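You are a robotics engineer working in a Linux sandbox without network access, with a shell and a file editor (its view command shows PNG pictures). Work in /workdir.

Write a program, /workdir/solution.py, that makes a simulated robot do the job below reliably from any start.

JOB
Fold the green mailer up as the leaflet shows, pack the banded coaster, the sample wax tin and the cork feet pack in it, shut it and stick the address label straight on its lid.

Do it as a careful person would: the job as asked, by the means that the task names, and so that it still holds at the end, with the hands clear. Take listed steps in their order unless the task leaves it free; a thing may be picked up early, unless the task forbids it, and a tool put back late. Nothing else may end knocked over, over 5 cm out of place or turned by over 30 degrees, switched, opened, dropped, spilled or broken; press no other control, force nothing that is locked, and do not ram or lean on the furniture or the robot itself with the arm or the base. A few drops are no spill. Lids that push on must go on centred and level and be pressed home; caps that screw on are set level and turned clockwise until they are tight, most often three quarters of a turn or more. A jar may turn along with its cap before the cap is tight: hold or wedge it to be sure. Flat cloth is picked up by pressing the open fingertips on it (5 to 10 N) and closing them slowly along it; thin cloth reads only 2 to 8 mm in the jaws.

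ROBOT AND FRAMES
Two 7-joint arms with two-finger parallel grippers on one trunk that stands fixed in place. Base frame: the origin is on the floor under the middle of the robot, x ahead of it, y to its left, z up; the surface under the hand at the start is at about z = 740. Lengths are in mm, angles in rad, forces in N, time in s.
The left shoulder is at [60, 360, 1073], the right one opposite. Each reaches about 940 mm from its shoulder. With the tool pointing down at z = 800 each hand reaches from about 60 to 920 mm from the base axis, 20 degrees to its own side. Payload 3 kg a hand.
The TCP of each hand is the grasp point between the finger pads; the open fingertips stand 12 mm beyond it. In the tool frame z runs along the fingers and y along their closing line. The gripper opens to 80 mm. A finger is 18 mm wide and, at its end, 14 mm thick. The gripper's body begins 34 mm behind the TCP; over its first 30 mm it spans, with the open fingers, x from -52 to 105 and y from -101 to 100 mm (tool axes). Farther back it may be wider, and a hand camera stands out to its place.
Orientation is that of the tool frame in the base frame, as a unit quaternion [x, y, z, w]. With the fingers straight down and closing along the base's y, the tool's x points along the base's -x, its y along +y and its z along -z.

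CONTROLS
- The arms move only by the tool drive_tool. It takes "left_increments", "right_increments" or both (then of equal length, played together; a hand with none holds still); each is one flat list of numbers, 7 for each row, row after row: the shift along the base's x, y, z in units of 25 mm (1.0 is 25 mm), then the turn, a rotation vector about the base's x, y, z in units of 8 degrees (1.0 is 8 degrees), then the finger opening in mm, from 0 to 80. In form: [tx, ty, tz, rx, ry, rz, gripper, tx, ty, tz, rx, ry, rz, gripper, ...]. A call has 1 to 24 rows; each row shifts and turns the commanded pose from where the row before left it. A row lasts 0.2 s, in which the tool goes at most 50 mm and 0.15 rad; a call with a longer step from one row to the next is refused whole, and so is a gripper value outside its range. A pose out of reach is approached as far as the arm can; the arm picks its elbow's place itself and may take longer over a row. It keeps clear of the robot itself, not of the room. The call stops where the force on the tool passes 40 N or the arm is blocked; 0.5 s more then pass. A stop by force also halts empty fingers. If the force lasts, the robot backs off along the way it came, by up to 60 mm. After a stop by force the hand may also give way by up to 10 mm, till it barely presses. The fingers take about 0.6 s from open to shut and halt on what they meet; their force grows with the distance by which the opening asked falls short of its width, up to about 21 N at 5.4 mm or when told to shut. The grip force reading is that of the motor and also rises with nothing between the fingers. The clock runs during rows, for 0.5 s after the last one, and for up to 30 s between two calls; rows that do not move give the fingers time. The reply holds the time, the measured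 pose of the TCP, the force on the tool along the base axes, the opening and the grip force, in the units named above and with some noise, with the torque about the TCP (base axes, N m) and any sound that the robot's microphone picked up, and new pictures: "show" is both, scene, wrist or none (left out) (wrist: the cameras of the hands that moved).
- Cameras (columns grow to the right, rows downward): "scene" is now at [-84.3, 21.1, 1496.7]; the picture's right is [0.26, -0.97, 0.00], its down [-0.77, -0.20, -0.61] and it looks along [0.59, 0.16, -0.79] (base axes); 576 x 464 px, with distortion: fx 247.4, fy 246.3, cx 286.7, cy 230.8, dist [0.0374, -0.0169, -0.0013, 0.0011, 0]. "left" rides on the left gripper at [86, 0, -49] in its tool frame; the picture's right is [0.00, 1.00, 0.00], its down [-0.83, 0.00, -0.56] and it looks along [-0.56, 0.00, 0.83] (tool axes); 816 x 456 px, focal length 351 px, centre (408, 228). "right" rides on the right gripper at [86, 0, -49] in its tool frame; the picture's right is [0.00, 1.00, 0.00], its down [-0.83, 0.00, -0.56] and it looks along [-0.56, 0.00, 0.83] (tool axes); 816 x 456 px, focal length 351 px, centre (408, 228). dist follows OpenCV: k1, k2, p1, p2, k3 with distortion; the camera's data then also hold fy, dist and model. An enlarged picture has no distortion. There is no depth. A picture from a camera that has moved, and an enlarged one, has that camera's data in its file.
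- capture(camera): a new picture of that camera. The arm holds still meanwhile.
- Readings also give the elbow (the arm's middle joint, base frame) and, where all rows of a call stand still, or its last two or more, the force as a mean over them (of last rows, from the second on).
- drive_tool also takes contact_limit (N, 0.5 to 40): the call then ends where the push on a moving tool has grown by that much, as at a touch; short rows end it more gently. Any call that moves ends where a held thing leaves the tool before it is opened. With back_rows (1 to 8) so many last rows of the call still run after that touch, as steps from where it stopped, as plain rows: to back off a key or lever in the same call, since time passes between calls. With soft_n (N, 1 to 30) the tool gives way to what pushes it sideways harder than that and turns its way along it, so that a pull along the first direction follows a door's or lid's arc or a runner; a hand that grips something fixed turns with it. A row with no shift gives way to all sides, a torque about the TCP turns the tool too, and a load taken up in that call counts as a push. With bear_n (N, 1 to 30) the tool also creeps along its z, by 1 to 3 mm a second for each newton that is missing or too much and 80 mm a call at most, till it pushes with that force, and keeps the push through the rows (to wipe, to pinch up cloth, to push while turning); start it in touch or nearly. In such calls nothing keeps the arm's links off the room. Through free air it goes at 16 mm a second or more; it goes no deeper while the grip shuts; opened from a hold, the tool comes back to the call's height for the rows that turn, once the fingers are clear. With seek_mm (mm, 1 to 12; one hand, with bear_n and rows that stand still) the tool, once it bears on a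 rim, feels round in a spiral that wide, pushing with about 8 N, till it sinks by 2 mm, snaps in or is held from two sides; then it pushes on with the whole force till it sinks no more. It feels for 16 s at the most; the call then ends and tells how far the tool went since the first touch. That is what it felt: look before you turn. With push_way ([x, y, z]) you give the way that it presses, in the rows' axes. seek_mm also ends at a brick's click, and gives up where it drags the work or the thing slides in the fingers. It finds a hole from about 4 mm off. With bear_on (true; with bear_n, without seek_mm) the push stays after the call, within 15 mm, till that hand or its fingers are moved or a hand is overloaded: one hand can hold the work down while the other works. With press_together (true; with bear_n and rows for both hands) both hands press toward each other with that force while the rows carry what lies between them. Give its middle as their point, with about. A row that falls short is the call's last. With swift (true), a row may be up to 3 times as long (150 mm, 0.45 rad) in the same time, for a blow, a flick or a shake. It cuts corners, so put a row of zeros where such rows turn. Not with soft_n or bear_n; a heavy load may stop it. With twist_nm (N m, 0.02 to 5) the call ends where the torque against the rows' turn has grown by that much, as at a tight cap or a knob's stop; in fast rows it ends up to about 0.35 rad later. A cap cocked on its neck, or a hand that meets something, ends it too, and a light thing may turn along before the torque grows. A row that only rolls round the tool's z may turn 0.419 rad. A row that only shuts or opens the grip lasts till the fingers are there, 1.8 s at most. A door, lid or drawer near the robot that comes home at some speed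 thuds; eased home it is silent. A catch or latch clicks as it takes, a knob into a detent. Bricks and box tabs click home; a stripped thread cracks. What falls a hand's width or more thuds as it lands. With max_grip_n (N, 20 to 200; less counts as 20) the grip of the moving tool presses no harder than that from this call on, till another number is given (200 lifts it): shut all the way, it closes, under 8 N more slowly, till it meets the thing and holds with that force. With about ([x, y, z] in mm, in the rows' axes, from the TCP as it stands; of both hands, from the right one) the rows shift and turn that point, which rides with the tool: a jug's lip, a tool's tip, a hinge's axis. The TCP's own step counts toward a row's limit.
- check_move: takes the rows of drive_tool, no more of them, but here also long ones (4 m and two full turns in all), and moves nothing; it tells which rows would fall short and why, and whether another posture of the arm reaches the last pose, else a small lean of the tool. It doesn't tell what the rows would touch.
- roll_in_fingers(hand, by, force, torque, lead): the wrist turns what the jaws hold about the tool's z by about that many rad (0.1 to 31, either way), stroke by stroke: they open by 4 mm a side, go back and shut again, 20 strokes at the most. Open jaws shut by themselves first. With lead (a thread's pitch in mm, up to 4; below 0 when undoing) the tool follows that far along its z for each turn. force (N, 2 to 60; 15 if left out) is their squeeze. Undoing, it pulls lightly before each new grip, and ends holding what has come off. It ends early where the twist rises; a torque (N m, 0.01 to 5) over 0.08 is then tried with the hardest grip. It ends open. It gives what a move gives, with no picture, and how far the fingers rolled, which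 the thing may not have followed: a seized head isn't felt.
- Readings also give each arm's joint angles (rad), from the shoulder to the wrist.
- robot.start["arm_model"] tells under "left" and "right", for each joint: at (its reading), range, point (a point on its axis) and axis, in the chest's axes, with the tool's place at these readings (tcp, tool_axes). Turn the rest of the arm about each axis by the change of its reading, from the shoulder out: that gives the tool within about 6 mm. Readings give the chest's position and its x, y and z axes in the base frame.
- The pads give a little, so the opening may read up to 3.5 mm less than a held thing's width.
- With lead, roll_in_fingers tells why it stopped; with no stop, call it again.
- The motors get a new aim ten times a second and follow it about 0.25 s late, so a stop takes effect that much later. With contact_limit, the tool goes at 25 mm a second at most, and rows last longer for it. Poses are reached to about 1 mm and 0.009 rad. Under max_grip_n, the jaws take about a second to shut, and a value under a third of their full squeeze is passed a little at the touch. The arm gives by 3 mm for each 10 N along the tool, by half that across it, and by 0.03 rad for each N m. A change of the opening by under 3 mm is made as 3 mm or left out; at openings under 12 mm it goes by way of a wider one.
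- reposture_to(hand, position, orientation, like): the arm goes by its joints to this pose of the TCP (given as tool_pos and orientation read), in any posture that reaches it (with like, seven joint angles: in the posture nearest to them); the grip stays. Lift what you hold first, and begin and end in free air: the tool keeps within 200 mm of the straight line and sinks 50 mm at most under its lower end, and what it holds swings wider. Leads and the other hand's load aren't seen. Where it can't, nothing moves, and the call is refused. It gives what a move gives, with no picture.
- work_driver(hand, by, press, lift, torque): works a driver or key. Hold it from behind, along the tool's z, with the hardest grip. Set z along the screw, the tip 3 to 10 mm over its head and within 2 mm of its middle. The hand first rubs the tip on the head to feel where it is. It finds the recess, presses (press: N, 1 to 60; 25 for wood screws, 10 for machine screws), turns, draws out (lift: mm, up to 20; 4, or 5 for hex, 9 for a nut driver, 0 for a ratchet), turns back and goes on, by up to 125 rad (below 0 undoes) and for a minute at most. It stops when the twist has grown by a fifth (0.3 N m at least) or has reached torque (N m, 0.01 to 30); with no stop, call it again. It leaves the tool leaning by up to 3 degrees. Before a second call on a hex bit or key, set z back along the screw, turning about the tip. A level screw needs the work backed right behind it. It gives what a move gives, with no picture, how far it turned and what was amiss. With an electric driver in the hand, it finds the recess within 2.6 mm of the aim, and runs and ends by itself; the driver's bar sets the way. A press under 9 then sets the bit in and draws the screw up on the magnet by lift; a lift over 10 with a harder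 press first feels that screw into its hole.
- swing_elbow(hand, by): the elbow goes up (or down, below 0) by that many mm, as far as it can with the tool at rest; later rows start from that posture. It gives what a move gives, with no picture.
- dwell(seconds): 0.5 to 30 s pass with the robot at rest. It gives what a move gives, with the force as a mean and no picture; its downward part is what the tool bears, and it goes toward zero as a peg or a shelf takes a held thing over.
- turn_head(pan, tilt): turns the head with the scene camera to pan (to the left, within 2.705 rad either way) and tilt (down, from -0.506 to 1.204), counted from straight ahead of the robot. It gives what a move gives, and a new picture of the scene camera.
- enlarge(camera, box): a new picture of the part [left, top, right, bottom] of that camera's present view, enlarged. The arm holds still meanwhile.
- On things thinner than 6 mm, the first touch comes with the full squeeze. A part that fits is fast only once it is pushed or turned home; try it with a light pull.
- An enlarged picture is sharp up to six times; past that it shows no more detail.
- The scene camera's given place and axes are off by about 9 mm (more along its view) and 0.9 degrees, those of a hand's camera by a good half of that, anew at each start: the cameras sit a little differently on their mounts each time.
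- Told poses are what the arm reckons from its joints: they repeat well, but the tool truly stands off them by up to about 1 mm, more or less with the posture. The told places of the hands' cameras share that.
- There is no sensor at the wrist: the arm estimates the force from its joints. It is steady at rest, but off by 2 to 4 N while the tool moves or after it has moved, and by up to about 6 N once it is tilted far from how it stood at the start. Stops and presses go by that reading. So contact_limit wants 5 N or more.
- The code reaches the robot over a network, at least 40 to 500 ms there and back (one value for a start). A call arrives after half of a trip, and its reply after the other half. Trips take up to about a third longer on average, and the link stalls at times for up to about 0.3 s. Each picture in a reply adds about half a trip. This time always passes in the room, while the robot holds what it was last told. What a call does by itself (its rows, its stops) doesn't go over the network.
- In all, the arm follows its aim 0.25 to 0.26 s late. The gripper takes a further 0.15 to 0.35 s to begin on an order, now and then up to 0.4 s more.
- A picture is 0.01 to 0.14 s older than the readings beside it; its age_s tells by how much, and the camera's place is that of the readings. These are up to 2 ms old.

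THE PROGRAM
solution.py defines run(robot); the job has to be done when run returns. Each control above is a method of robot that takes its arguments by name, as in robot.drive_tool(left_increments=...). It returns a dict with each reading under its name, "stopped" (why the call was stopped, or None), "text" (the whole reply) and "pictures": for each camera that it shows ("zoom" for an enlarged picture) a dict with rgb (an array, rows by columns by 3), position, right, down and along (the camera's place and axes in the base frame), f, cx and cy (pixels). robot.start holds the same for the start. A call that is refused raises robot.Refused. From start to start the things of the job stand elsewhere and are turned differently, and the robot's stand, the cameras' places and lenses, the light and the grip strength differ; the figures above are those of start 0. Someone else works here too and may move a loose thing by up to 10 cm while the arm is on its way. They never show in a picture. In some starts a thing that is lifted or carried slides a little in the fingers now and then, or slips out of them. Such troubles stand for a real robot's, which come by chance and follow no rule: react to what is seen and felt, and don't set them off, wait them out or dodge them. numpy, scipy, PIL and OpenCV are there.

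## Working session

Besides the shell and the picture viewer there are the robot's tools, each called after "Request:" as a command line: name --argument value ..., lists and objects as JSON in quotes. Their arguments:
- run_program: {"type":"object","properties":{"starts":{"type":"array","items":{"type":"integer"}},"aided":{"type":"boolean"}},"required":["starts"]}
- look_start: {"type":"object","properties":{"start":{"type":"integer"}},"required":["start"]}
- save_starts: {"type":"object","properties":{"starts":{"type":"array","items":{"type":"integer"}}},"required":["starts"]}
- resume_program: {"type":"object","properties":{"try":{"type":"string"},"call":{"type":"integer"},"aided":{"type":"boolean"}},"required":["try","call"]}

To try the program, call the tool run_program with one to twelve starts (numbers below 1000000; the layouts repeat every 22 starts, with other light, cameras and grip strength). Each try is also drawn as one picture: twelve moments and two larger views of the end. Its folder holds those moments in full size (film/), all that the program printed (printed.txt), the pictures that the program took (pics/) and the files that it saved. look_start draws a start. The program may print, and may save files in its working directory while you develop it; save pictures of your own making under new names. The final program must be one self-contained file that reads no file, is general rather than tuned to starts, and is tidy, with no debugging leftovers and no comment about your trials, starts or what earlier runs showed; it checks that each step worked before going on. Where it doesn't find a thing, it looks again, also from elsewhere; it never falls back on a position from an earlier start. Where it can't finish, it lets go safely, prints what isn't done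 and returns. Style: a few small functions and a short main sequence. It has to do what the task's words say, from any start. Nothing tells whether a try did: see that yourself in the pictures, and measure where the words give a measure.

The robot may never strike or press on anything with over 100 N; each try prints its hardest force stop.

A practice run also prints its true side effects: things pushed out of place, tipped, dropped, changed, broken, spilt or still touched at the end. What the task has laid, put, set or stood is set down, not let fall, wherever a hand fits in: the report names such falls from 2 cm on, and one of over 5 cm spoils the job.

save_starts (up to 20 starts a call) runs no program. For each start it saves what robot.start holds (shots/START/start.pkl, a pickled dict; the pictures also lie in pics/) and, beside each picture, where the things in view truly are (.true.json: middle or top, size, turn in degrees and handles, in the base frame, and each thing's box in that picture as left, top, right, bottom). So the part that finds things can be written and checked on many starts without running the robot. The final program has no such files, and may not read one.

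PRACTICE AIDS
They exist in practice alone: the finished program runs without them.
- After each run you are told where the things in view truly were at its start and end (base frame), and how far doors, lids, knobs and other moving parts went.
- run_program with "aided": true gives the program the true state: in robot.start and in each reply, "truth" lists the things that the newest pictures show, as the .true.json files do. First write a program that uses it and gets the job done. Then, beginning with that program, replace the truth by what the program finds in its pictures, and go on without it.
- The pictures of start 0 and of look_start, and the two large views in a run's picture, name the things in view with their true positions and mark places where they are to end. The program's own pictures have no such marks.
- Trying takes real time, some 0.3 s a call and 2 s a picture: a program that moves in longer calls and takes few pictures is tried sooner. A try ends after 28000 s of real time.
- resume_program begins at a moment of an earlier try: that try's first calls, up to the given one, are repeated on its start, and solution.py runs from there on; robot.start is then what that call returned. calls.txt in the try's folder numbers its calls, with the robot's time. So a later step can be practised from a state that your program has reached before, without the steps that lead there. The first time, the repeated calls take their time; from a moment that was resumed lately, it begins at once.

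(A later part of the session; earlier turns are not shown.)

```bash
cd /workdir/src; cat c_steps.py | head -420
```

```text
# ---------------------------------------------------------------- front and back wall

BACK_CREASE = vec(0, 63.8, 1.45)
LID_CREASE = vec(0, 63.8, 69.35)


def edge_pose(box, tilt, push, dip=87, height=0.8, opening=70):
    """The near fingertip against the blank's front edge, with the base tilted about its back crease."""
    edge = BACK_CREASE - (194 - push) * along(tilt) + (45, 0, height)
    return box.tip(edge + opening / 2 * along(dip - 90), along(dip), OUT, opening)


def wall_pose(box, tilt, dip, slide=0, height=0, opening=0):
    """The grip on the front wall, with the base tilted about its back crease."""
    crease = BACK_CREASE - 127.6 * along(tilt) + (45, slide, height)
    return box.pose(crease - 57 * along(dip), along(dip), OUT, opening)


def roll_poses(box):
    return [edge_pose(box, 0, 0), wall_pose(box, 45, 58), wall_pose(box, 137, 115, -35), wall_pose(box, 0, 121)]


def pin_pose(box, height):
    """The other hand's shut fingers over the lid, leaning out of the way."""
    if box.side == LEFT:
        return box.on(RIGHT).tip((-30, 156, 9 + height), lean(40), (-1, 0, 0), 0)
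    return box.on(LEFT).tip((0, 150, 9 + height), rot(UP, -45) @ along(120), (-1, -1, 0), 0)


def feel_edge(rig, box, pushes, dip, height, give, **options):
    """Push on till the edge springs the finger open; gives how far that took."""
    for push in pushes:
        rig.go(box.side, [edge_pose(box, 0, push, dip, height)], 3, **options)
        if rig.width(box.side) > 70 + give:
            return push
    raise Snag('the front edge was not felt')


def seize_front(rig, box):
    """Lever the front edge off the table, once to set the crease and once to get a finger under it."""
    side = box.side
    rig.together({-side: [pin_pose(box, 0)], side: [edge_pose(box, 0, -6)]}, 4)
    rig.press(-side, 27, STILL * 3, bear_on=True)
    rig.press(side, 6, STILL * 3)
    push = first = feel_edge(rig, box, np.arange(1, 12, 1.2), 87, 0.8, 0.75, bear_n=6, push_way=list(DOWN)) + 1
    for tilt in (1.5, 5, 11, 18, 26, 34):
        rig.go(side, [edge_pose(box, tilt, push)], 8)
        if rig.width(side) < 70.12:
            break
        push += np.clip((71.1 - rig.width(side)) * 2, -0.5, 1.5)
    rig.go(side, [edge_pose(box, tilt - 4, push - 6), edge_pose(box, tilt - 6, -25)], 11)
    rig.aim[side] = rig.pose(side)
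    rig.go(side, [edge_pose(box, 0, -16, 72, 25)], 20)
    rig.go(side, [edge_pose(box, 0, -14, 72, 4)], 8)
    push = feel_edge(rig, box, first + np.arange(-1, 12, 1.5), 72, 4, 0.5)
    arc = (5, 0.5, 72), (12, 1.5, 70), (20, 3, 64), (28, 5, 58), (36, 8, 56), (42, 12, 56)
    rig.go(side, [edge_pose(box, tilt, push + more, dip, 4) for tilt, more, dip in arc], 8)
    rig.go(side, [edge_pose(box, 42, push + 12, 56, 4, 40), wall_pose(box, 47, 58, opening=40)], 5)
    grip_card(rig, side)


def grip_card(rig, side):
    rig.go(side, [fingers(0)])
    if not 1.2 < rig.width(side) < 4.5:
        raise Snag('the %s hand has missed the card' % HAND[side])
    rig.holding[side] = True


def roll_over(rig, box):
    """Swing the base over the back wall and back again, then overbend the front wall."""
    side, slide = box.side, -35
    rig.go(side, [wall_pose(box, 60, 66, 2), wall_pose(box, 75, 80, 2)], 11)
    position = pin_pose(box, 60)[0] + box.on(-side).axes @ (40, 12, 0)
    rig.go(-side, [(position, None, None), (position + box.on(-side).axes @ (70, 0, 120), None, None)])
    rig.park(-side)
    rig.go(side, [wall_pose(box, 78, 97, slide, 1)], 11)
    rig.press(side, 10)
    over = (90, 101), (102, 106), (114, 111), (126, 115)
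    rig.press(side, 10, [wall_pose(box, tilt, dip, slide) for tilt, dip in over], 6)
    for _ in range(3):
        position, tool = rig.aim[side] = rig.pose(side)
        crease = box.local(position + 57 * tool[:, 2])
        tilt = 180 - np.degrees(np.arcsin(min(1, (crease[2] - 1) / 127.6)))
        slide = crease[1] - 63.8 + 127.6 * cos(tilt)
        if tilt > 134:
            break
        rig.press(side, 10, [wall_pose(box, 137, 115, slide)] + STILL * 3, 6)
    rig.press(side, 10, STILL * 20)
    rig.aim[side] = rig.pose(side)
    back = ((122, 112, slide, 3), (105, 100, slide, 6), (90, 85, slide / 2, 8), (75, 78, 0, 6),
            (55, 80, 0, 3), (35, 85, 0, 2), (15, 90, 0, 0), (0, 90, 0, -1))
    rig.go(side, [wall_pose(box, *point) for point in back], 11)
    rig.go(side, [wall_pose(box, 0, 121, 0, -1)] + STILL * 20, 8)
    rig.go(side, [wall_pose(box, 0, 100), wall_pose(box, 0, 72), fingers(56)] + STILL, 15)
    rig.go(side, [box.pose((45, -63.8, 0) - 150 * along(72), along(72), OUT)], 15)


def raise_walls(rig, eyes):
    box = eyes.box.on(RIGHT if rig.cost(RIGHT, roll_poses(eyes.box)) < 8 else LEFT)
    rig.enter(-box.side, [pin_pose(box, 11), pin_pose(box, 0)])
    rig.enter(box.side, [edge_pose(box, 0, -6, height=20)] + roll_poses(box))
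    eyes.recheck()
    seize_front(rig, box)
    roll_over(rig, box)
    rig.park(box.side)
    eyes.locate(front=62, back=62)
    eyes.demand(front=45, back=45)


# ---------------------------------------------------------------- side walls

WALL = dict(front_ear=90, back_ear=90, outer=90, top=90, inner=90)


def hold_pose(box, angle, opening=0, height=0, u=64):
    """The grip on the front wall, which stands at this angle."""
    return box.pose((u, -63.8, 1.45) - (50 + height) * along(angle), along(angle), OUT, opening)


def hold_front(rig, box, angle, u=64):
    way = [hold_pose(box, angle, 50, height, u) for height in (90, 0)]
    rig.enter(box.side, way)
    rig.go(box.side, way[1:], 20)
    grip_card(rig, box.side)


def free_front(rig, box, angle, u=64):
    rig.go(box.side, [fingers(opening) for opening in (7, 12, 18, 26, 36)])
    rig.go(box.side, [hold_pose(box, angle, 36, 90, u)], 20)


def ear_pose(box, end, wall, angle, reach, outward, backward, turn, height=0):
    """The shut fingers behind an ear of the back (end 1) or front (end -1) wall."""
    up, inward = vec(0, end * cos(wall), sin(wall)), vec(0, -end * sin(wall), cos(wall))
    ear = vec(cos(angle), 0, 0) + inward * sin(angle)
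    behind = vec(sin(angle), 0, 0) - inward * cos(angle)
    z = -unit(vec(np.tan(np.radians(outward)), np.tan(np.radians(backward)), 1))
    point = (99.8, end * 63.8, 1.45) + (39 - 3 * end) * up + reach * ear + (14.5 + end / 2) * behind
    return box.tip(point - height * z, z, (cos(turn), -sin(turn), 0), 0)


def crease_ear(rig, side, way, back):
    rig.go(side, way, 12)
    rig.wait(4)
    rig.go(side, back, 20)


def crease_ears(rig, box):
    """Overbend both ears of this side, so that they stay about square."""
    def front(angle, reach=45, height=0):
        return ear_pose(box, -1, 88, angle, reach, 20, 0, 30, height)

    def back(angle, reach=44, outward=20, backward=-10, turn=70, wall=72, height=0):
        return ear_pose(box, 1, wall, angle, reach, outward, backward, turn, height)

    side, behind = box.side, back(-25, 52, 27, -15, 0, 66)
    fore = [front(-12, 38)] + [front(angle) for angle in (15, 40, 65, 90, 115, 135, 149)]
    around = [box.pose((195, 10, 130), lean(27), OUT, 0)]
    around += [(behind[0] + box.axes @ shift, *behind[1:]) for shift in ((42, 0, 50), (38, 0, 0), (20, 0, 0))]
    aft = [back(0, 52, 27, -15, 0), back(30, 52, 27, -15, 10), back(60, 50, 22, -12, 35), back(90, 48, 20, -10, 55),
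           back(120, turn=60), back(145), back(160), back(174)]
    rig.enter(side, [front(-12, 38, 100)] + fore + around + aft)
    crease_ear(rig, side, fore, [front(120), front(90), front(65), front(65, height=70)])
    rig.go(side, around[:3])
    crease_ear(rig, side, around[3:] + aft, [back(150), back(130, 42), back(115, 42, height=25), back(100, height=80)])


def inner_pose(box, u, z, outward, opening):
    """The inner fingertip at (u, z); it keeps to the front of a flap that points at the leaflet."""
    shy = np.interp(u, (130, 210), (0, 27)) * np.interp(box.yaw, (-75, -65), (0, box.side == RIGHT))
    point = vec(u, -5 - shy, z) + (opening / 2 + 7) * lean(outward - 90)
    return box.tip(point, lean(outward), FRONT, opening)


def flap_pose(box, angle, outward, under=14, into=1.5):
    """The shut fingers under the free edge of the side flap, which is raised by this angle."""
    flap = lean(-90 - angle)
    edge = (103.2, 0, 1.45) + 139 * flap + 1.45 * lean(-angle)
    point = edge + under * (lean(outward) if angle + outward < 90 else -flap) + (7 - into) * lean(outward - 90)
    return inner_pose(box, point[0], point[2], outward, 0)


def roll_poses_side(box):
    """The inner finger leads the inner wall over the ears and down."""
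    arc = (25, 20, 40), (50, 20, 70), (75, 20, 70), (95, 15, 66), (115, 8, 58), (130, 0, 52)
    return [inner_pose(box, 100 - 48 * sin(angle) + 5 * cos(angle), 72 + 48 * cos(angle) + 5 * sin(angle), *hand)
            for angle, *hand in arc]


def straddle_pose(box, opening, z, outward=0):
    """The fingers on both faces of the double wall."""
    return box.tip((104.7 - max(opening, 9.5) / 2, 0, z), lean(outward), FRONT, opening)


def tip_up(rig, box, angle, pivot, front):
    rig.go(-box.side, [hold_pose(box.tipped(angle * k / 3, pivot).on(-box.side), front) for k in (1, 2, 3)], 10)
    return box.tipped(angle, pivot)


def lift_flap(rig, box, tilt, pivot, front):
    """Get under the flap of the tipped box and raise it while the holder sets the box down."""
    side, tipped = box.side, box.tipped(tilt, pivot)
    stages = [(box.tipped(tilt * share, pivot), angle, outward + tilt * share) for share, angle, outward in
              ((1, 0, 12), (1, 12, 15), (0.75, 28, 15), (0.4, 46, 15), (0, 65, 15), (0, 76, 15), (0, 84, 15), (0, 91, 15))]
    poses = [flap_pose(frame, angle, outward, 16, 3) for frame, angle, outward in stages]
    beside = [flap_pose(tipped, 0, tilt + 8, -70, -10), flap_pose(tipped, 0, tilt + 8, 24, -12)]
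    rig.enter(side, beside + poses + roll_poses_side(box))
    rig.go(side, beside[1:], 20)
    for (frame, _, _), pose in zip(stages, poses):
        rig.together({side: [pose], -side: [hold_pose(frame.on(-side), front)]}, 8)


def roll_wall(rig, box):
    side = box.side
    rig.go(side, roll_poses_side(box), 10)
    rig.go(side, [straddle_pose(box, opening, max(29, opening - 4)) for opening in range(48, 19, -4)], 5)


def lock_wall(rig, box):
    """Pinch the double wall, rock it till its tabs find their slots, and press it home."""
    side, clicks = box.side, rig.clicks
    rig.go(side, [straddle_pose(box, 14, 29, -3), straddle_pose(box, 7.5, 29, 2), straddle_pose(box, 7.5, 29, 8)],
           5, turn=0.04)
    for _ in range(3):
        rig.go(side, [straddle_pose(box, 7.5, 29, outward) for outward in (-6, 8, 0)], turn=0.06)
        rig.press(side, 29, STILL * 14)
        rig.press(side, 29, [fingers(14)] + STILL * 10)
        position, tool = rig.aim[side] = rig.pose(side)
        rig.go(side, [(position + (0, 0, 9), None, None)])
        if rig.clicks >= clicks + 2:
            return
    raise Snag('the tabs did not click home')


def leave_wall(rig, box):
    rig.go(box.side, [fingers(26)] + STILL + [box.tip((99, 0, 110), DOWN, FRONT, 26)], 15)
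    rig.park(box.side)


def ear_grip_pose(box, wall, opening=0, away=0):
    """The grip on the back ear, with the back wall at this angle."""
    point = (99.8, 63.8, 1.45) - 46 * along(180 - wall) - 44 * along(90 - wall)
    return box.pose(point - away * along(165 - wall), along(165 - wall), FRONT, opening)


def span_pose(box, shift=0, height=0, tilt=16, opening=80):
    """One fingertip on the top edge of the back ear, the other against the front wall."""
    skew = rot(UP, -10)
    point = (103, 20 + shift, 58.5 + height) - (opening / 2 + 14) * skew @ along(-tilt)
    return box.tip(point, skew @ along(90 - tilt), skew @ OUT, opening)


def stand_walls(rig, eyes, side):
    """Bring front and back wall upright by their ears, and leave the other hand holding them so."""
    box = eyes.box.on(side)
    way = [ear_grip_pose(box, wall) for wall in (62, 72, 82, 91)]
    rig.enter(side, [ear_grip_pose(box, 62, 30, 70)] + way)
    rig.go(side, [ear_grip_pose(box, 62, 30)], 15)
    grip_card(rig, side)
    rig.press(side, 6, way[1:], 8)
    rig.press(side, 22, bear_on=True)
    rig.enter(-side, [span_pose(box.on(-side), -30, 70), span_pose(box.on(-side))])
    other = eyes.locate(-side, back=90, outer=8).on(-side)
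    rig.go(-side, [span_pose(other, -30, 22)], 10)
    rig.go(-side, [span_pose(other, -12, 20), span_pose(other, -2, 12), span_pose(other, 0, 3)], 6)
    rig.press(-side, 22)
    rig.press(-side, 22, [span_pose(other, 0, 3, 0, 76)] + STILL * 4, 2, bear_on=True)
    rig.go(side, [fingers(22)] + STILL + [ear_grip_pose(box, 91, 22, 50), box.tip((170, -20, 170), lean(8), FRONT, 0)], 20)


def prepare_side(rig, eyes, side, flap):
    """Crease the ears of this side, and its flap too if asked, while the other hand tips the box."""
    hold_front(rig, eyes.box.on(-side), 78)
    box = eyes.locate(front=78).on(side)
    crease_ears(rig, tip_up(rig, box, 22, -104.7 if flap else -172, 88))
    if flap:
        lift_flap(rig, box, 22, -104.7, 88)
        rig.wait(3)
        rig.go(side, [inner_pose(box, u, z, 15, 0) for u, z in ((135, 120), (180, 105), (215, 160))], 20)
    else:
        rig.rise(side)
        rig.go(-side, [hold_pose(box.on(-side), 88)], 10)
    rig.go(-side, [hold_pose(box.on(-side), 78)], 10)
    free_front(rig, box.on(-side), 78)
    rig.park(side)
    rig.park(-side)
    eyes.locate(side, front=65, front_ear=87, back_ear=87, outer=42 * flap)
    eyes.demand(side, front_ear=65, back_ear=65, outer=28 if flap else -20)


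def first_wall(rig, eyes, side):
    stand_walls(rig, eyes, side)
    box = eyes.locate(front=88, back=92).on(side)
    eyes.demand(front=78, back=80)
    rest = min(50, eyes.angles['outer', side] - 2)
    beside = [flap_pose(box, rest, 8, -60, -16), flap_pose(box, rest, 8, 14, -14)]
    way = [flap_pose(box, angle, min(15, angle / 4.5)) for angle in (rest, rest / 2 + 30, 60, 70, 77, 84, 90)]
    rig.enter(side, beside + way + roll_poses_side(box), TABLE + 180)
    rig.go(side, beside[1:], 20)
    rig.go(side, way, 10)
    rig.press(-side, 10, bear_on=True)
    box = eyes.locate(side, outer=88).on(side)
    eyes.demand(side, outer=80)
    roll_wall(rig, box)
    rig.aim[-side] = rig.pose(-side)
    rig.go(-side, [span_pose(box.on(-side), -6, 15), span_pose(box.on(-side), -20, 70)], 8)
    lock_wall(rig, box)
    leave_wall(rig, box)
    rig.park(-side)
    eyes.locate(side, front=87, back=88, **WALL)


def second_wall(rig, eyes, side):
    hold_front(rig, eyes.box.on(-side), 87)
    box = eyes.locate().on(side)
    tip_up(rig, box, 26, -104.7, 87)
    lift_flap(rig, box, 26, -104.7, 87)
    box = eyes.locate(side, outer=90).on(side)
    roll_wall(rig, box)
    free_front(rig, box.on(-side), 87)
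    lock_wall(rig, box)
    rig.park(-side)
    eyes.box = Frame.flat(*box.origin[:2], -90)
    rig.go(side, [straddle_pose(box, 8, 31)] + STILL + [straddle_pose(eyes.box.on(side), 8, 31)], 8)
    leave_wall(rig, eyes.box.on(side))
    eyes.locate(side, front=89, back=89, **WALL)


# ---------------------------------------------------------------- packing

def best_grip(rig, place, height):
    """The tool's axes in a thing's frame, closing along its x, that suit the left arm best."""
    options = []
    for pitch in (0, 12, 24):
        for camera in (-1, 1):
            grip = axes(DOWN, vec(0, camera, 0)) @ rot(FRONT, pitch)
            pose = place.at((0, 0, height)), place.turn @ grip, None
            options.append((rig.cost(LEFT, [raised(pose, 200), pose]) + 0.2 * pitch + (pose[1][0, 0] > 0), grip))
        cost, grip = min(options, key=lambda option: option[0])
        if cost < 7 + 0.2 * pitch:
            break
    return grip


def pick(rig, eyes, name, height, width, opening):
    """Take a thing with the left hand; gives the tool's axes in the thing's frame."""
    def pose(above, opening):
        return place.at((0, 0, height + above)), place.turn @ grip, opening

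    place = eyes.find(name)
    grip = best_grip(rig, place, height)
    rig.enter(LEFT, [pose(70, opening), pose(0, opening)])
    seen, place = place, eyes.refine(name, place)
    if np.linalg.norm(place.origin - seen.origin) > 20:
        raise Snag('the %s has moved' % name)
    rig.go(LEFT, [pose(50, opening), pose(0, opening)], 20)
    rig.go(LEFT, [fingers(0)])
    if not width - 5 < rig.width(LEFT) < width + 3:
        raise Snag('the %s is not in the fingers' % name)
    rig.holding[LEFT] = True
    rig.go(LEFT, [pose(25, 0)], 10)
    rig.go(LEFT, [pose(180, 0)], 25)
    return grip


def check_packed(rig, eyes, name, point):
    rig.go(LEFT, [eyes.box.pose((point[0], 0, 190), DOWN, FRONT, 80)] + STILL)
    eyes.confirm(name, eyes.locate().moved(point))
    rig.park(LEFT)


def pack_coaster(rig, eyes):
    """Stand it on the floor, leaning, and let it down on one finger."""
    grip = pick(rig, eyes, 'coaster', 91, 12, 48)
    box, foot = eyes.box, vec(52, 0, 2.9)
    pitch = np.degrees(np.arcsin(grip[2, 0]))

    def held(angle, height=0):
        point = foot + 87 * lean(180 - (90 - angle)) + 6 * lean(180 + angle) + (0, 0, height)
        position, tool, _ = box.pose(point, lean(angle - 90), FRONT)
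        return position, tool @ rot(FRONT, -pitch), 0

    def propped(angle, outward, depth):
        z = lean(-outward)
        return box.tip(foot + 95 * lean(90 + angle) + depth * z + 40 * lean(-90 - outward), z, FRONT, 80)

    lower = [propped(42, 18, 16), propped(36, 10, 16), propped(30, 4, 16), propped(24, 0, 15), propped(18, 0, 7)]
    away = lower[-1][0] - 10 * box.axes[:, 0], *lower[-1][1:]
    rig.enter(LEFT, [held(80, 180), held(66)] + lower, CLEAR + 60)
    rig.go(LEFT, [held(70, 40), held(66, 8)], 15)
    rig.go(LEFT, [held(66)], 4)
    rig.go(LEFT, [fingers(opening) for opening in (18, 26, 34, 42, 50, 58, 66, 74, 80)])
    rig.go(LEFT, lower + [away], 3)
    rig.go(LEFT, [raised(away, 150)], 20)
    check_packed(rig, eyes, 'lying coaster', (8, 0, 3))


def pack_flat(rig, eyes, name, width, point, outward):
    grip = pick(rig, eyes, name, 17, width, width + 18)
    z = lean(outward)
    position, tool, _ = eyes.box.pose(point + vec(0, 0, 2 + width / 2 * sin(abs(outward))) - 17 * z, z, FRONT)
    pose = position, tool @ rot(FRONT, -np.degrees(np.arcsin(grip[2, 0]))), 0
    rig.enter(LEFT, [raised(pose, 20), pose])
    rig.go(LEFT, [pose], 8)
    rig.go(LEFT, [fingers(width + 10)] + STILL + [raised(pose, 150, width + 10)], 20)
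    check_packed(rig, eyes, name, point)


# ---------------------------------------------------------------- the lid

def wing_pose(box, angle, reach, opening, away=0):
    """From the side: the front fingertip behind the lid's wing, which is folded by this angle."""
    point = vec(92.2 + reach * cos(angle) + 1.5 * sin(angle) + 4.5, 63.8 - reach * sin(angle) + 1.5 * cos(angle), 125)
    point[1] += opening / 2 + 14 * np.clip((105 - angle) / 30, 0, 1)
    return box.tip(point - away * lean(60), lean(60), (1, 0, -1), opening)


def crease_wing(rig, box):
    """Sweep the wing round against the lid and pinch it there, so that it stays square."""
    sweep = [wing_pose(box, *point) for point in
```

```bash
cd /workdir/src; sed -n 420,620p c_steps.py
```

```text
    sweep = [wing_pose(box, *point) for point in
             ((-27, 46, 20), (0, 40, 20), (25, 40, 20), (50, 40, 40), (75, 38, 60), (100, 36, 70), (120, 34, 70))]
    pinch = [wing_pose(box, angle, -21 / cos(angle), 3 - 21 * sin(angle) / cos(angle)) for angle in (130, 140, 150)]
    rig.enter(box.side, sweep)
    rig.go(box.side, sweep[1:], 10)
    rig.go(box.side, pinch[:2] + [raised(pinch[2], 0, 9.5)] + STILL * 3, 6)
    rig.wait(4)
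    rig.go(box.side, [sweep[-1], wing_pose(box, 90, 36, 70), wing_pose(box, 90, 36, 70, 60)], 15)


def tuck_pose(box, lid, tuck, opening=0, away=0):
    """The grip on the tuck flap; lid is the lid's angle over the shut box."""
    point = LID_CREASE + (58, 0, 0) - 124.4 * along(lid) - (35 + away) * along(lid - tuck)
    return box.pose(point, along(lid - tuck), OUT, opening)


def crease_tuck(rig, box):
    bend = [tuck_pose(box, 90 + 2.5 * k, 17.5 * k) for k in range(1, 7)]
    rig.enter(box.side, [tuck_pose(box, 90, 0, 40, 100), tuck_pose(box, 90, 0, 40)] + bend)
    rig.go(box.side, [tuck_pose(box, 90, 0, 40)], 20)
    grip_card(rig, box.side)
    rig.go(box.side, bend, 12)
    rig.wait(2)
    rig.go(box.side, [tuck_pose(box, 98, 75), tuck_pose(box, 90, 55), fingers(50)] + STILL
           + [tuck_pose(box, 90, 55, 50, 90)], 20)


def vee_pose(box, lid, tuck, dip, depth, slack=0):
    """The crease between lid and tuck flap wedged this deep between the fingertips."""
    rear, fore = dip - lid, lid - tuck + 180 - dip
    back, front = (depth * sin(rear) + 1.45) / cos(rear) + slack, (depth * sin(fore) + 1.45) / cos(fore)
    point = LID_CREASE - 124.4 * along(lid) + depth * along(dip) + (back - front) / 2 * along(dip - 90)
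    return box.tip(point, along(dip), OUT, min(80, back + front))


def shut_lid(rig, box):
    """Keep the tuck flap folded under while the lid swings down, then push the lid home."""
    def over(shift, height, dip):
        return box.tip(LID_CREASE + (0, shift, 124.4 + height) + 37 * along(dip - 90), along(dip), OUT, 60)

    def push(lid, dip, opening):
        point = LID_CREASE - 90 * along(lid) + 1.5 * along(lid - 90) - opening / 2 * along(dip - 90)
        return box.tip(point, along(dip), OUT, opening)

    side = box.side
    near = [over(-40, 55, 90), over(-42, 20, 90), over(-45, 0, 98)]
    swing = [vee_pose(box, 90, 104, 110, 20, 6), vee_pose(box, 88, 114, 113, 27)]
    swing += [vee_pose(box, lid, 123, lid + 25, 31) for lid in np.linspace(86, 21, 8)]
    rig.enter(side, near + swing)
    rig.go(side, near, 12)
    rig.go(side, swing, 8)
    rig.go(side, [push(21, 62, swing[-1][2]), push(19, 76, 50), push(17, 90, 60)], 5)
    rig.go(side, [push(1, 90, 60)], 4)
    rig.press(side, 12)
    rig.go(side, [push(30, 90, 60)], 6)


def crease_lid(rig, eyes, side, tuck):
    """Crease this side's wing, and the tuck flap too if asked, while the other hand holds the box."""
    u = 52 if tuck else 75
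    hold_front(rig, eyes.box.on(-side), 90, u)
    box = eyes.locate()
    if not tuck:
        x, y = box.origin[:2]
        box = Frame.flat(max(x, 405), min(max(y + 65, 70), eyes.places['coaster'].origin[1] - 175), -93)
        rig.go(-side, [hold_pose(box.on(-side), 90, u=u)], 15)
        eyes.box = box
        box = eyes.locate()
    box = box.on(side)
    crease_wing(rig, box)
    if tuck:
        crease_tuck(rig, box)
    rig.park(side)
    if tuck:
        x, y = box.origin[:2]
        box = eyes.box = Frame.flat(max(x, 470), max(y - 110, 20), -88)
        rig.go(-side, [hold_pose(box.on(-side), 90, u=u)], 15)
    rig.go(-side, [fingers(36)] + STILL)
    rig.go(-side, [box.on(-side).tip((u, v, z), DOWN, OUT) for v, z in ((-64, 73), (-124, 78))], 20)
    rig.park(-side)
    eyes.locate(side, wing=93, tuck=56 * tuck)
    eyes.demand(side, wing=84, tuck=35 if tuck else -20)


# ---------------------------------------------------------------- the label

def pinch_pose(frame, point, dip, opening, away=0):
    """From the left front, with the jaws closing on the faces of a sheet that dips along v."""
    skew = rot(along(dip - 90), -30)
    return frame.tip(point - away * skew @ along(dip), skew @ along(dip), skew @ OUT, opening)


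def take_label(rig, eyes):
    label = eyes.find('label')

    def pinch(opening, away=0, height=0):
        return pinch_pose(label, vec(0, -45 + min(8, height / 6), 80 + height), 38, opening, away)

    rig.enter(LEFT, [pinch(36, 40), pinch(36)])
    rig.go(LEFT, [pinch(36)], 10)
    rig.go(LEFT, [fingers(0)] + STILL)
    rig.go(LEFT, [pinch(0, 0, 15), pinch(0, 0, 50)], 6)
    rig.go(LEFT, [pinch(0, 0, 150)], 15)


def lay_label(rig, box):
    """Touch the far end down at the back of the lid, lay the rest toward the front and let go."""
    def held(slope, height=0, opening=0, back=0):
        chord = 102 - max(0, 46 - slope) ** 2 / 400
        return pinch_pose(box, (20, 57 - back, 69 + height) - chord * along(slope), 52, opening)

    def finger(height):
        return box.tip((35, 40, 69 + height), (-0.6, -0.3, -1), OUT, 0)

    rig.enter(LEFT, [held(59, 10), held(12)])
    rig.go(LEFT, [held(slope) for slope in (59, 54, 46, 36, 26, 18, 13)], 5)
    rig.enter(RIGHT, [finger(10)])
    rig.press(RIGHT, 6, bear_on=True)
    rig.go(LEFT, [held(13, 0, 6), held(13, 5, 16)] + STILL + [held(13, 5, 16, 35)], 3)
    rig.park(LEFT)
    rig.park(RIGHT)


def smooth_label(rig, box):
    def dab(v, height):
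        return box.tip((20, v, 68 + height), DOWN, FRONT, 24)

    rig.enter(RIGHT, [dab(48, 10), dab(-48, 10)])
    for v in np.linspace(48, -48, 6):
        rig.go(RIGHT, [dab(v, 10), dab(v, 6)], 10)
        rig.press(RIGHT, 8)
        rig.aim[RIGHT] = rig.pose(RIGHT)
        rig.go(RIGHT, [dab(v, 14)], 10)
    rig.park(RIGHT)


def shut(rig, eyes):
    shut_lid(rig, eyes.box.on(RIGHT))
    rig.park(RIGHT)
    eyes.locate(lid=91, tuck=89)
    eyes.demand(lid=86, tuck=80)


def label(rig, eyes):
    take_label(rig, eyes)
    lay_label(rig, eyes.box)
    smooth_label(rig, eyes.locate())


STEPS = [
    ('find the blank', survey),
    ('raise the front and the back wall', raise_walls),
    ('fold the left ears in', prepare_side, LEFT, False),
    ('fold the right ears in', prepare_side, RIGHT, True),
    ('roll the right wall over', first_wall, RIGHT),
    ('roll the left wall over', second_wall, LEFT),
    ('pack the coaster', pack_coaster),
    ('pack the tin', pack_flat, 'tin', 44, (25, 0, 15), -6),
    ('pack the cork feet', pack_flat, 'cork', 36, (-58, 0, 7), 12),
    ('fold the left wing in', crease_lid, LEFT, False),
    ('fold the right wing and the tuck flap in', crease_lid, RIGHT, True),
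    ('shut the lid', shut),
    ('stick the label on', label)]


def let_go(rig):
    """Open both hands, draw them back along the fingers and park them."""
    for side in HAND:
        position, tool = rig.aim[side] = rig.pose(side)
        if position[2] < CLEAR - 50:
            opening = min(80, rig.width(side) + 14)
            rig.go(side, [fingers(opening)] + STILL + [(position - 60 * tool[:, 2], None, None)], 15)
            rig.rise(side)
    for side in HAND:
        rig.park(side)


def attempt(rig, eyes, step, details):
    """Do a step; if it goes wrong, let go, look again and begin it anew."""
    for again in range(3):
        try:
            if again:
                let_go(rig)
                if step is not survey:
                    eyes.locate()
            step(rig, eyes, *details)
            return True
        except (Snag, rig.robot.Refused) as snag:
            print('Trouble:', snag)
    return False


def run(robot):
    rig = Rig(robot)
    let_go(rig)
    eyes = Eyes(rig)
    for number, (_, step, *details) in enumerate(STEPS):
        if not attempt(rig, eyes, step, details):
            let_go(rig)
            print('Not done:', '; '.join(task for task, *_ in STEPS[number:]))
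            return
```

```bash
cd /workdir/src; cat b_model.py b_eyes.py
```

```text
# ---------------------------------------------------------------- shapes

# Each panel of the blank with its parent and its outline, which begins and ends on its crease.
SPINE = {
    'base': (None, [(103.2, -63.8), (103.2, 63.8)]),
    'front': ('base', [(-100.5, -63.8), (-100.5, -130.2), (-10.5, -130.2), (-6, -121.5)]),
    'back': ('base', [(100.5, 63.8), (100.5, 131.7)]),
    'lid': ('back', [(92.3, 131.7), (92.3, 256.1)]),
    'tuck': ('lid', [(87.5, 256.1), (87.5, 298), (80, 312), (66, 317.5)])}
EAR = [(99.8, 67.5), (157, 67.5), (159.8, 70.5), (159.8, 113), (135, 126), (99.8, 128.5)]
FLAPS = {
    'front_ear': ('front', [(u, -v) for u, v in EAR[::-1]]),
    'back_ear': ('back', EAR),
    'outer': ('base', [(103.2, -65.5), (170.2, -65.5), (170.2, 65.5), (103.2, 65.5)]),
    'top': ('outer', [(170.2, -61.5), (177.2, -61.5), (177.2, 61.5), (170.2, 61.5)]),
    'inner': ('top', [(177.2, -61.5), (242.3, -58.5), (243.2, -40), (242, 0), (243.2, 40), (242.3, 58.5),
                      (177.2, 61.5)]),
    'wing': ('lid', [(92.2, 134), (105, 137), (120, 146), (135, 163), (150, 188), (150, 229), (92.2, 250)])}


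def mirrored(outline):
    return [(-u, v) for u, v in outline[::-1]]


def part(name, side):
    return name, side * (name in FLAPS)


PANELS = {(name, 0): ((parent, 0), half + mirrored(half)) for name, (parent, half) in SPINE.items()}
PANELS.update({(name, side): (part(parent, side), outline if side == RIGHT else mirrored(outline))
               for side in HAND for name, (parent, outline) in FLAPS.items()})
CREASES = list(PANELS)[1:]


def mailer_faces(box, angles):
    """Both faces of each panel, counterclockwise as seen from outside the card."""
    moves, faces = {}, []
    for key, (parent, outline) in PANELS.items():
        points = np.c_[outline, [1.45] * len(outline)]
        turn, shift = moves.get(parent, (box.turn, box.origin))
        spin = rot(points[0] - points[-1], angles.get(key, 0))
        turn, shift = moves[key] = turn @ spin, shift + turn @ (points[0] - spin @ points[0])
        points = points @ turn.T + shift
        faces += [points + 1.45 * turn[:, 2], points[::-1] - 1.45 * turn[:, 2]]
    return faces


def block(width, depth, half_height, lift=0):
    corners = vec((1, -1, 0), (1, 1, 0), (-1, 1, 0), (-1, -1, 0)) * (width / 2, depth / 2, 0) + (0, 0, lift)
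    low, high = corners - (0, 0, half_height), corners + (0, 0, half_height)
    return [high] + [vec(low[k - 1], low[k], high[k], high[k - 1]) for k in range(4)]


def disc(radius):
    return [radius * vec(*[(cos(angle), sin(angle), 0) for angle in range(0, 360, 15)])]


Look = namedtuple('Look', 'image layers height size blur swing least')
LOOKS = {
    'coaster': Look('dark', [(1, block(60, 80, 8)), (0, block(12, 95, 41.5, 49.5))], 8, 62, 15, 45, 0.55),
    'lying coaster': Look('plain', [(1, block(95, 95, 6))], 6, 62, 20, 18, 0.5),
    'tin': Look('gleam', [(0.6, disc(22.3)), (-0.5, disc(19.5))], 16, 30, 4.5, 0, 0.42),
    'cork': Look('red', [(1, block(36, 70, 8))], 8, 50, 20, 90, 0.55),
    'label': Look('white', [(1, block(76, 114, 0))], 75, 78, 20, 45, 0.7)}


# ---------------------------------------------------------------- pictures

WOOD = vec(156, 126, 88)


class View:
    """A picture; errors holds each camera's shift (mm) and turn (degrees) off its told place."""

    def __init__(self, picture, camera, errors):
        self.camera, self.errors, self.focus = camera, errors, picture['f']
        self.position, self.middle = vec(*picture['position']), vec(picture['cx'], picture['cy'])
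        self.axes = np.column_stack([picture['right'], picture['down'], picture['along']])
        rgb = cv2.GaussianBlur(picture['rgb'].astype(np.float32), (0, 0), 0.8) + 6
        table = (rgb[..., 0] > 1.05 * rgb[..., 1]) & (rgb[..., 0] > 1.4 * rgb[..., 2])
        if table.mean() > 0.05:
            rgb *= WOOD / np.median(rgb[table], axis=0)
        red, green, blue = rgb.transpose(2, 0, 1)
        tint, warmth = np.log(green / red), np.log(red / blue)
        self.level = green - red
        self.gleam = np.log(blue / WOOD[2])
        self.green = (tint > 0.2) & (green > blue + 2)
        self.plain = tint < 0.1
        self.wood = (abs(tint + 0.25) < 0.17) & (warmth > 0.36)
        self.red = (tint < -0.62) & (red > 70)
        self.dark = (warmth < 0.3) & (red < 85) & ~self.green
        self.white = (blue > 125) & ~self.green

    def local(self, points):
        error = self.errors[self.camera]
        turn = self.axes @ Rotation.from_rotvec(error[3:], degrees=True).as_matrix()
        return (points - self.position - self.axes @ error[:3]) @ turn

    def flatten(self, local):
        return self.middle + self.focus * local[..., :2] / np.maximum(local[..., 2:], 5)

    def project(self, points):
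        return self.flatten(self.local(points))

    def shows(self, face):
        corners = self.local(face)
        return corners[:, 2].min() > 15 and np.cross(corners, np.roll(corners, -1, 0)).sum(0) @ corners[0] < 0

    def silhouette(self, faces):
        mask = np.zeros(self.level.shape, np.uint8)
        for face in filter(self.shows, faces):
            cv2.fillPoly(mask, [np.int32(self.project(face) * 8)], 1, shift=3)
        return mask

    def misfit(self, faces):
        """How far (mm2) the card reaches out of the faces, and the table into them."""
        scale, mask = self.focus / self.local(faces[0][0])[2], self.silhouette(faces)
        margin, area = np.ones((2 * int(3 * scale) + 1,) * 2), 0
        for colour, own in ((self.green, mask), (self.wood, 1 - mask)):
            patches = cv2.morphologyEx(np.uint8(colour), cv2.MORPH_OPEN, margin)
            pieces = cv2.connectedComponents(patches)[1]
            area += (np.isin(pieces, np.unique(pieces[own & patches > 0])) & (cv2.dilate(own, margin) == 0)).sum()
        return area / scale ** 2

    @staticmethod
    def sample(image, pixels):
        return cv2.remap(image.astype(np.float32), pixels.astype(np.float32), None, cv2.INTER_LINEAR)

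    def roomiest(self, place):
        """The place turned so that there is most bare table on both sides of it."""
        spots = np.dstack(np.meshgrid((-54, -46, -38, 38, 46, 54), (-18, 0, 18), 0))
        return max((place.moved((0, 0, 0), turn) for turn in (0, 30, -30, 60, -60, 90)),
                   key=lambda option: self.sample(self.wood, self.project(option.at(spots))).sum().round())

    def edges(self, faces, reach):
        """Where green meets wood near the outline of the faces.

        Gives the points of the outline as blends of the corners, and for each its pixel and normal.
        """
        corners, blends, first = np.vstack(faces), [], 0
        for face in faces:
            for k in range(len(face) * self.shows(face)):
                count = int(np.linalg.norm(face[k] - face[k - 1]) / 6)
                blends += [(first + (k - 1) % len(face), first + k, (n + 0.5) / count) for n in range(count)]
            first += len(face)
        start, end, share = np.array(blends + [(0, 1, 0)]).T
        blends = np.zeros((len(share), len(corners)))
        blends[range(len(share)), start.astype(int)], blends[range(len(share)), end.astype(int)] = 1 - share, share
        local, flat = self.local(blends @ corners), self.project(corners)
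        pixels, scale = self.flatten(local), self.focus / np.maximum(local[:, 2:], 15)
        normals = (flat[end.astype(int)] - flat[start.astype(int)])[:, ::-1] * (-1, 1)
        normals /= np.linalg.norm(normals, axis=1, keepdims=True) + 1e-6
        steps = np.arange(-reach - 4, reach + 4.1, 0.5)
        lines = pixels[:, None] + (normals * scale)[:, None] * steps[:, None]
        covered = self.sample(self.silhouette(faces), lines)
        level, green, wood = (self.sample(image, lines) for image in (self.level, self.green, self.wood))
        drop = (level[:, :-4] - level[:, 4:])[:, 6:-6]
        best = (drop * green[:, 2:-14] * wood[:, 14:-2] / (1 + (steps[8:-8] / reach) ** 2)).argmax(1) + 8
        rows = np.arange(len(best))[:, None]
        near = best[:, None] + np.arange(-6, 7)
        profile = level[rows, near]
        inside = np.clip((profile - profile[:, -1:]) / np.maximum(profile[:, :1] - profile[:, -1:], 1), 0, 1)
        offset = steps[best] + 0.5 * (inside.sum(1) - 6.5)
        good = (green[rows, near[:, :1]] * wood[rows, near[:, -1:]] > 0.5).all(1) \
            & (covered[:, (steps > 3) & (steps < 5)].max(1) < 0.5) & (covered[:, steps == -3][:, 0] > 0.5)
        return blends[good], (pixels + normals * scale * offset[:, None])[good], (normals / scale)[good]


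def fit_mailer(views, box, angles, loose=(), calibrate=False):
    """The place and the crease angles, and the cameras' errors if asked, that put the outline on the edges."""
    errors = views[0].errors
    guess = np.r_[box.origin[:2], box.yaw, [angles[key] for key in CREASES]]
    spread = np.r_[10, 10, 3, [0.01 if calibrate else 2 if key in loose else 0.8 if angles[key] else 0.4 for key in CREASES]]
    if calibrate:
        guess = np.r_[guess, np.zeros(18)]
        spread = np.r_[spread, 3, 3, 6, 0.3, 0.3, 0.3, [1.5, 1.5, 4, 0.15, 0.15, 0.15] * 2]

    def faces(numbers):
        if calibrate:
            errors.update(zip(('scene', 'left', 'right'), numbers[-18:].reshape(3, 6)))
        return mailer_faces(Frame.flat(*numbers[:3]), dict(zip(CREASES, numbers[3:])))

    def misses(numbers):
        corners = np.vstack(faces(numbers))
        return np.concatenate([((view.project(blends @ corners) - pixels) * normals).sum(1)
                               for view, (blends, pixels, normals) in zip(views, edges)])

    numbers = guess.copy()
    for reach in (14, 10, 6, 4, 3, 2):
        edges = [view.edges(faces(numbers), reach) for view in views]
        miss = misses(numbers)
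        rates = np.column_stack([(misses(numbers + step) - miss) / 0.01 for step in 0.01 * np.diag(spread)])
        change = np.zeros(len(numbers))
        for _ in range(6):
            weights = 1 / (1 + ((miss + rates @ change) / (0.25 * reach)) ** 2)
            normal = (rates.T * weights) @ rates + np.eye(len(numbers))
            change = -np.linalg.solve(normal, (rates.T * weights) @ miss + (numbers - guess) / spread)
        numbers = numbers + change * spread
    faces(numbers)
    return Frame.flat(*numbers[:3]), dict(zip(CREASES, numbers[3:]))


def search(view, image, layers, place, turns, reach, size, step, blur):
    """The place near a given one where a thing's drawing matches the image best, both cast on its plane.

    The drawing is made of layers: (shade, faces in the thing's frame).
    """
    def contrast(picture):
        return picture - cv2.GaussianBlur(picture, (0, 0), blur / step)

    inner, outer = int(size / step), int((size + reach) / step)
    grid = np.dstack([*np.mgrid[-outer:outer + 1, -outer:outer + 1] * step, np.zeros((2 * outer + 1,) * 2)])
    plan, eye = contrast(view.sample(image, view.project(place.at(grid)))), place.local(view.position)
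    plan[::2] += 0.02  # a faint grain keeps blank parts from matching by chance
    found = []
    for turn in turns:
        drawing = np.zeros((6 * inner + 3,) * 2, np.float32)
        for shade, faces in layers:
            for face in faces:
                rays = face @ rot(UP, turn).T - eye
                cast = eye - rays * eye[2] / np.minimum(rays[:, 2:], -20)
                cv2.fillPoly(drawing, [np.int32(np.round(3 * (cast[:, 1::-1] / step + inner) + 1))], shade)
        pattern = contrast(cv2.resize(drawing, (2 * inner + 1,) * 2, interpolation=cv2.INTER_AREA))
        _, score, _, (column, row) = cv2.minMaxLoc(cv2.matchTemplate(plan, pattern, cv2.TM_CCOEFF_NORMED))
        found.append((score, turn, grid[row + inner, column + inner]))
    score, turn, shift = max(found, key=lambda item: item[0])
    return place.moved(shift, turn), score


def spot(view, name, place, reach, swing):
    """Where a loose thing is in a picture, and how well it matches (up to 1)."""
    look = LOOKS[name]

    def match(guess, reach, step, notch):
        turns = notch * np.arange(-(swing // notch), swing // notch + 1)
        return search(view, getattr(view, look.image), look.layers, guess, turns, reach, look.size, step, look.blur)

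    tall = look.layers[-1][1][0][0, 2]
    count = int(reach * tall / np.linalg.norm(view.position - place.origin) / 10) + 1
    tiles = (np.arange(count) * 2 + 1) * reach / count - reach
    place, score = max((match(place.moved((u, v, 0)), reach / count + 3, 1.5, 9) for u in tiles for v in tiles),
                       key=lambda item: item[1])
    for step, notch in ((1.5, 4), (1, 1.5), (0.7, 0.5)):
        swing = min(swing, 4 * notch)
        place, score = match(place, 10 * step, step, notch)
    return place, score


class Eyes:
    """Keeps track of the mailer and finds the loose things."""

    def __init__(self, rig):
        self.rig, self.robot = rig, rig.robot
        self.errors = {camera: np.zeros(6) for camera in ('scene', 'left', 'right')}
        self.wide = View(self.robot.turn_head(pan=0.05, tilt=0.92)['pictures']['scene'], 'scene', self.errors)
        self.box, self.angles, self.seen, self.places = None, dict.fromkeys(CREASES, 0), {}, {}

    def overview(self, middle, radius):
        """An enlarged picture of the scene camera."""
        ring = self.wide.project(middle + disc(radius)[0])
        window = np.clip([ring.min(0), ring.max(0)], 0, self.wide.level.shape[::-1])
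        reply = self.robot.enlarge(camera='scene', box=window.astype(int).ravel().tolist())
        return View(reply['pictures']['zoom'], 'scene', self.errors)

    def closeup(self, side):
        return View(self.robot.capture(camera=HAND[side])['pictures'][HAND[side]], HAND[side], self.errors)

    def seek(self, view, place, reach, swing):
        """The mailer's rough place, and how well it matches."""
        shape = mailer_faces(Frame(np.zeros(3), np.eye(3)), self.angles)
        return search(view, view.green, [(1, shape)], place, range(-swing, swing + 1, 5), reach, 340, 5, 60)

    def calibrate(self, views):
        """Find the cameras' errors on the flat blank, from a scene picture and some of the hands."""
        told = self.box
        box = fit_mailer(views[1:], self.seek(views[1], told, 50, 0)[0], self.angles)[0]
        true, seen = views[0].local(box.origin), views[0].local(told.origin)
        right, down = np.degrees(true[:2] / true[2] - seen[:2] / seen[2])
        self.errors['scene'] = vec(0, 0, 0, -down, right, 0)
        self.box = fit_mailer(views, box, self.angles, calibrate=True)[0]

    def sweep(self, view, box, keys):
        """The crease angles, of which these are tried far and wide."""
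        angles = dict(self.angles)
        for key in keys:
            options = [{**angles, key: angles[key] + change} for change in sorted(range(-48, 49, 6), key=abs)]
            misfits = [view.misfit(mailer_faces(box, option)) for option in options]
            angles = next(option for option, misfit in zip(options, misfits) if misfit < min(misfits) + 60)
        return angles

    def locate(self, side=RIGHT, **angles):
        """Measure the mailer anew; the angles are those expected of the creases that were worked."""
        angles = {part(name, side): angle for name, angle in angles.items()}
        self.angles.update(angles)
        views = [self.overview(self.box.at((0, 70, 30)), 330)]
        views += [self.closeup(hand) for hand in HAND if self.rig.pose(hand)[0][2] < 1000]
        fits, guess = [], (self.box, self.angles)
        for stage in range(4):
            fit = fit_mailer(views, *guess, angles)
            fits.append((views[0].misfit(mailer_faces(*fit)), fit))
            misfit, (box, fitted) = min(fits, key=lambda item: item[0])
            if misfit < 250:
                break
            if stage == 1:
                guess = self.seek(views[0], self.seek(views[0], box, 130, 30)[0], 30, 5)[0], self.angles
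            else:
                guess = box, self.sweep(views[0], box, [key for key in CREASES if key in angles or self.angles[key]])
        self.box, self.seen = box, fitted
        self.angles.update({key: fitted[key] for key in angles if angles[key] not in (0, 90)})
        if misfit > 2500:
            raise Snag('the mailer does not look as it should')
        return box

    def demand(self, side=RIGHT, **least):
        for name, angle in least.items():
            if self.seen[part(name, side)] < angle:
                raise Snag('the %s is not folded far enough' % name.replace('_', ' '))

    def recheck(self):
        """Make sure that the mailer is still where it was."""
        before = self.box
        if np.linalg.norm(self.locate().at((0, -130, 0)) - before.at((0, -130, 0))) > 4:
            raise Snag('the mailer has moved')

    def find(self, name):
        """Search the table for a loose thing with the scene camera, then with a hand's."""
        look = LOOKS[name]
        areas = [Frame.flat(540, y, -90).moved((0, 0, look.height)) for y in (330, 0, -330)]
        for close in (False, True):
            for area in areas[::-1] if name == 'label' else areas:
                if close:
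                    side = LEFT if area.origin[1] >= 0 else RIGHT
                    self.rig.enter(side, [area.pose((0, -20, 340 - look.height), DOWN, FRONT)])
                    view = self.closeup(side)
                    self.rig.park(side)
                else:
                    view = self.overview(area.origin, 380)
                place, score = spot(view, name, area, 380, look.swing)
                if score > look.least:
                    self.places[name] = place = place.moved((0, 0, -look.height))
                    return place if look.swing else view.roomiest(place)
        raise Snag('the %s was not found' % name)

    def refine(self, name, place):
        """The thing's place as the left hand sees it from nearby."""
        look, view = LOOKS[name], self.closeup(LEFT)
        for reach in (20, 130):
            found, score = spot(view, name, place.moved((0, 0, look.height)), reach, look.swing)
            if score > look.least + 0.12:
                self.places[name] = found.moved((0, 0, -look.height))
                return self.places[name]
        raise Snag('the %s is not where it was' % name)

    def confirm(self, name, place):
        look = LOOKS[name]
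        found, score = spot(self.closeup(LEFT), name, place.moved((0, 0, look.height)), 25, min(18, look.swing))
        print('CONFIRM', name, score, place.local(found.origin), found.yaw - place.yaw)
        return found


def survey(rig, eyes):
    """Find the flat blank, and look at it with both hands to learn how the cameras truly sit."""
    for error in eyes.errors.values():
        error[:] = 0
    middle = Frame.flat(480, 40, -90)
    views = [eyes.overview(middle.at((0, 90, 0)), 460)]
    box, score = eyes.seek(views[0], middle, 220, 45)
    if score < 0.55:
        raise Snag('the blank was not found')
    eyes.box = box = fit_mailer(views, box, eyes.angles)[0]
    for side in HAND:
        poses = [box.on(side).pose(point, DOWN, camera, 80) for point, camera in
                 (((150, -20, 200), FRONT), ((-50, -20, 200), FRONT), ((70, 130, 190), OUT), ((80, -40, 120), OUT))]
        rig.enter(side, poses)
        for pose in poses:
            rig.go(side, [pose] + STILL)
            views.append(eyes.closeup(side))
        rig.park(side)
    eyes.recheck()
    eyes.calibrate(views)
```

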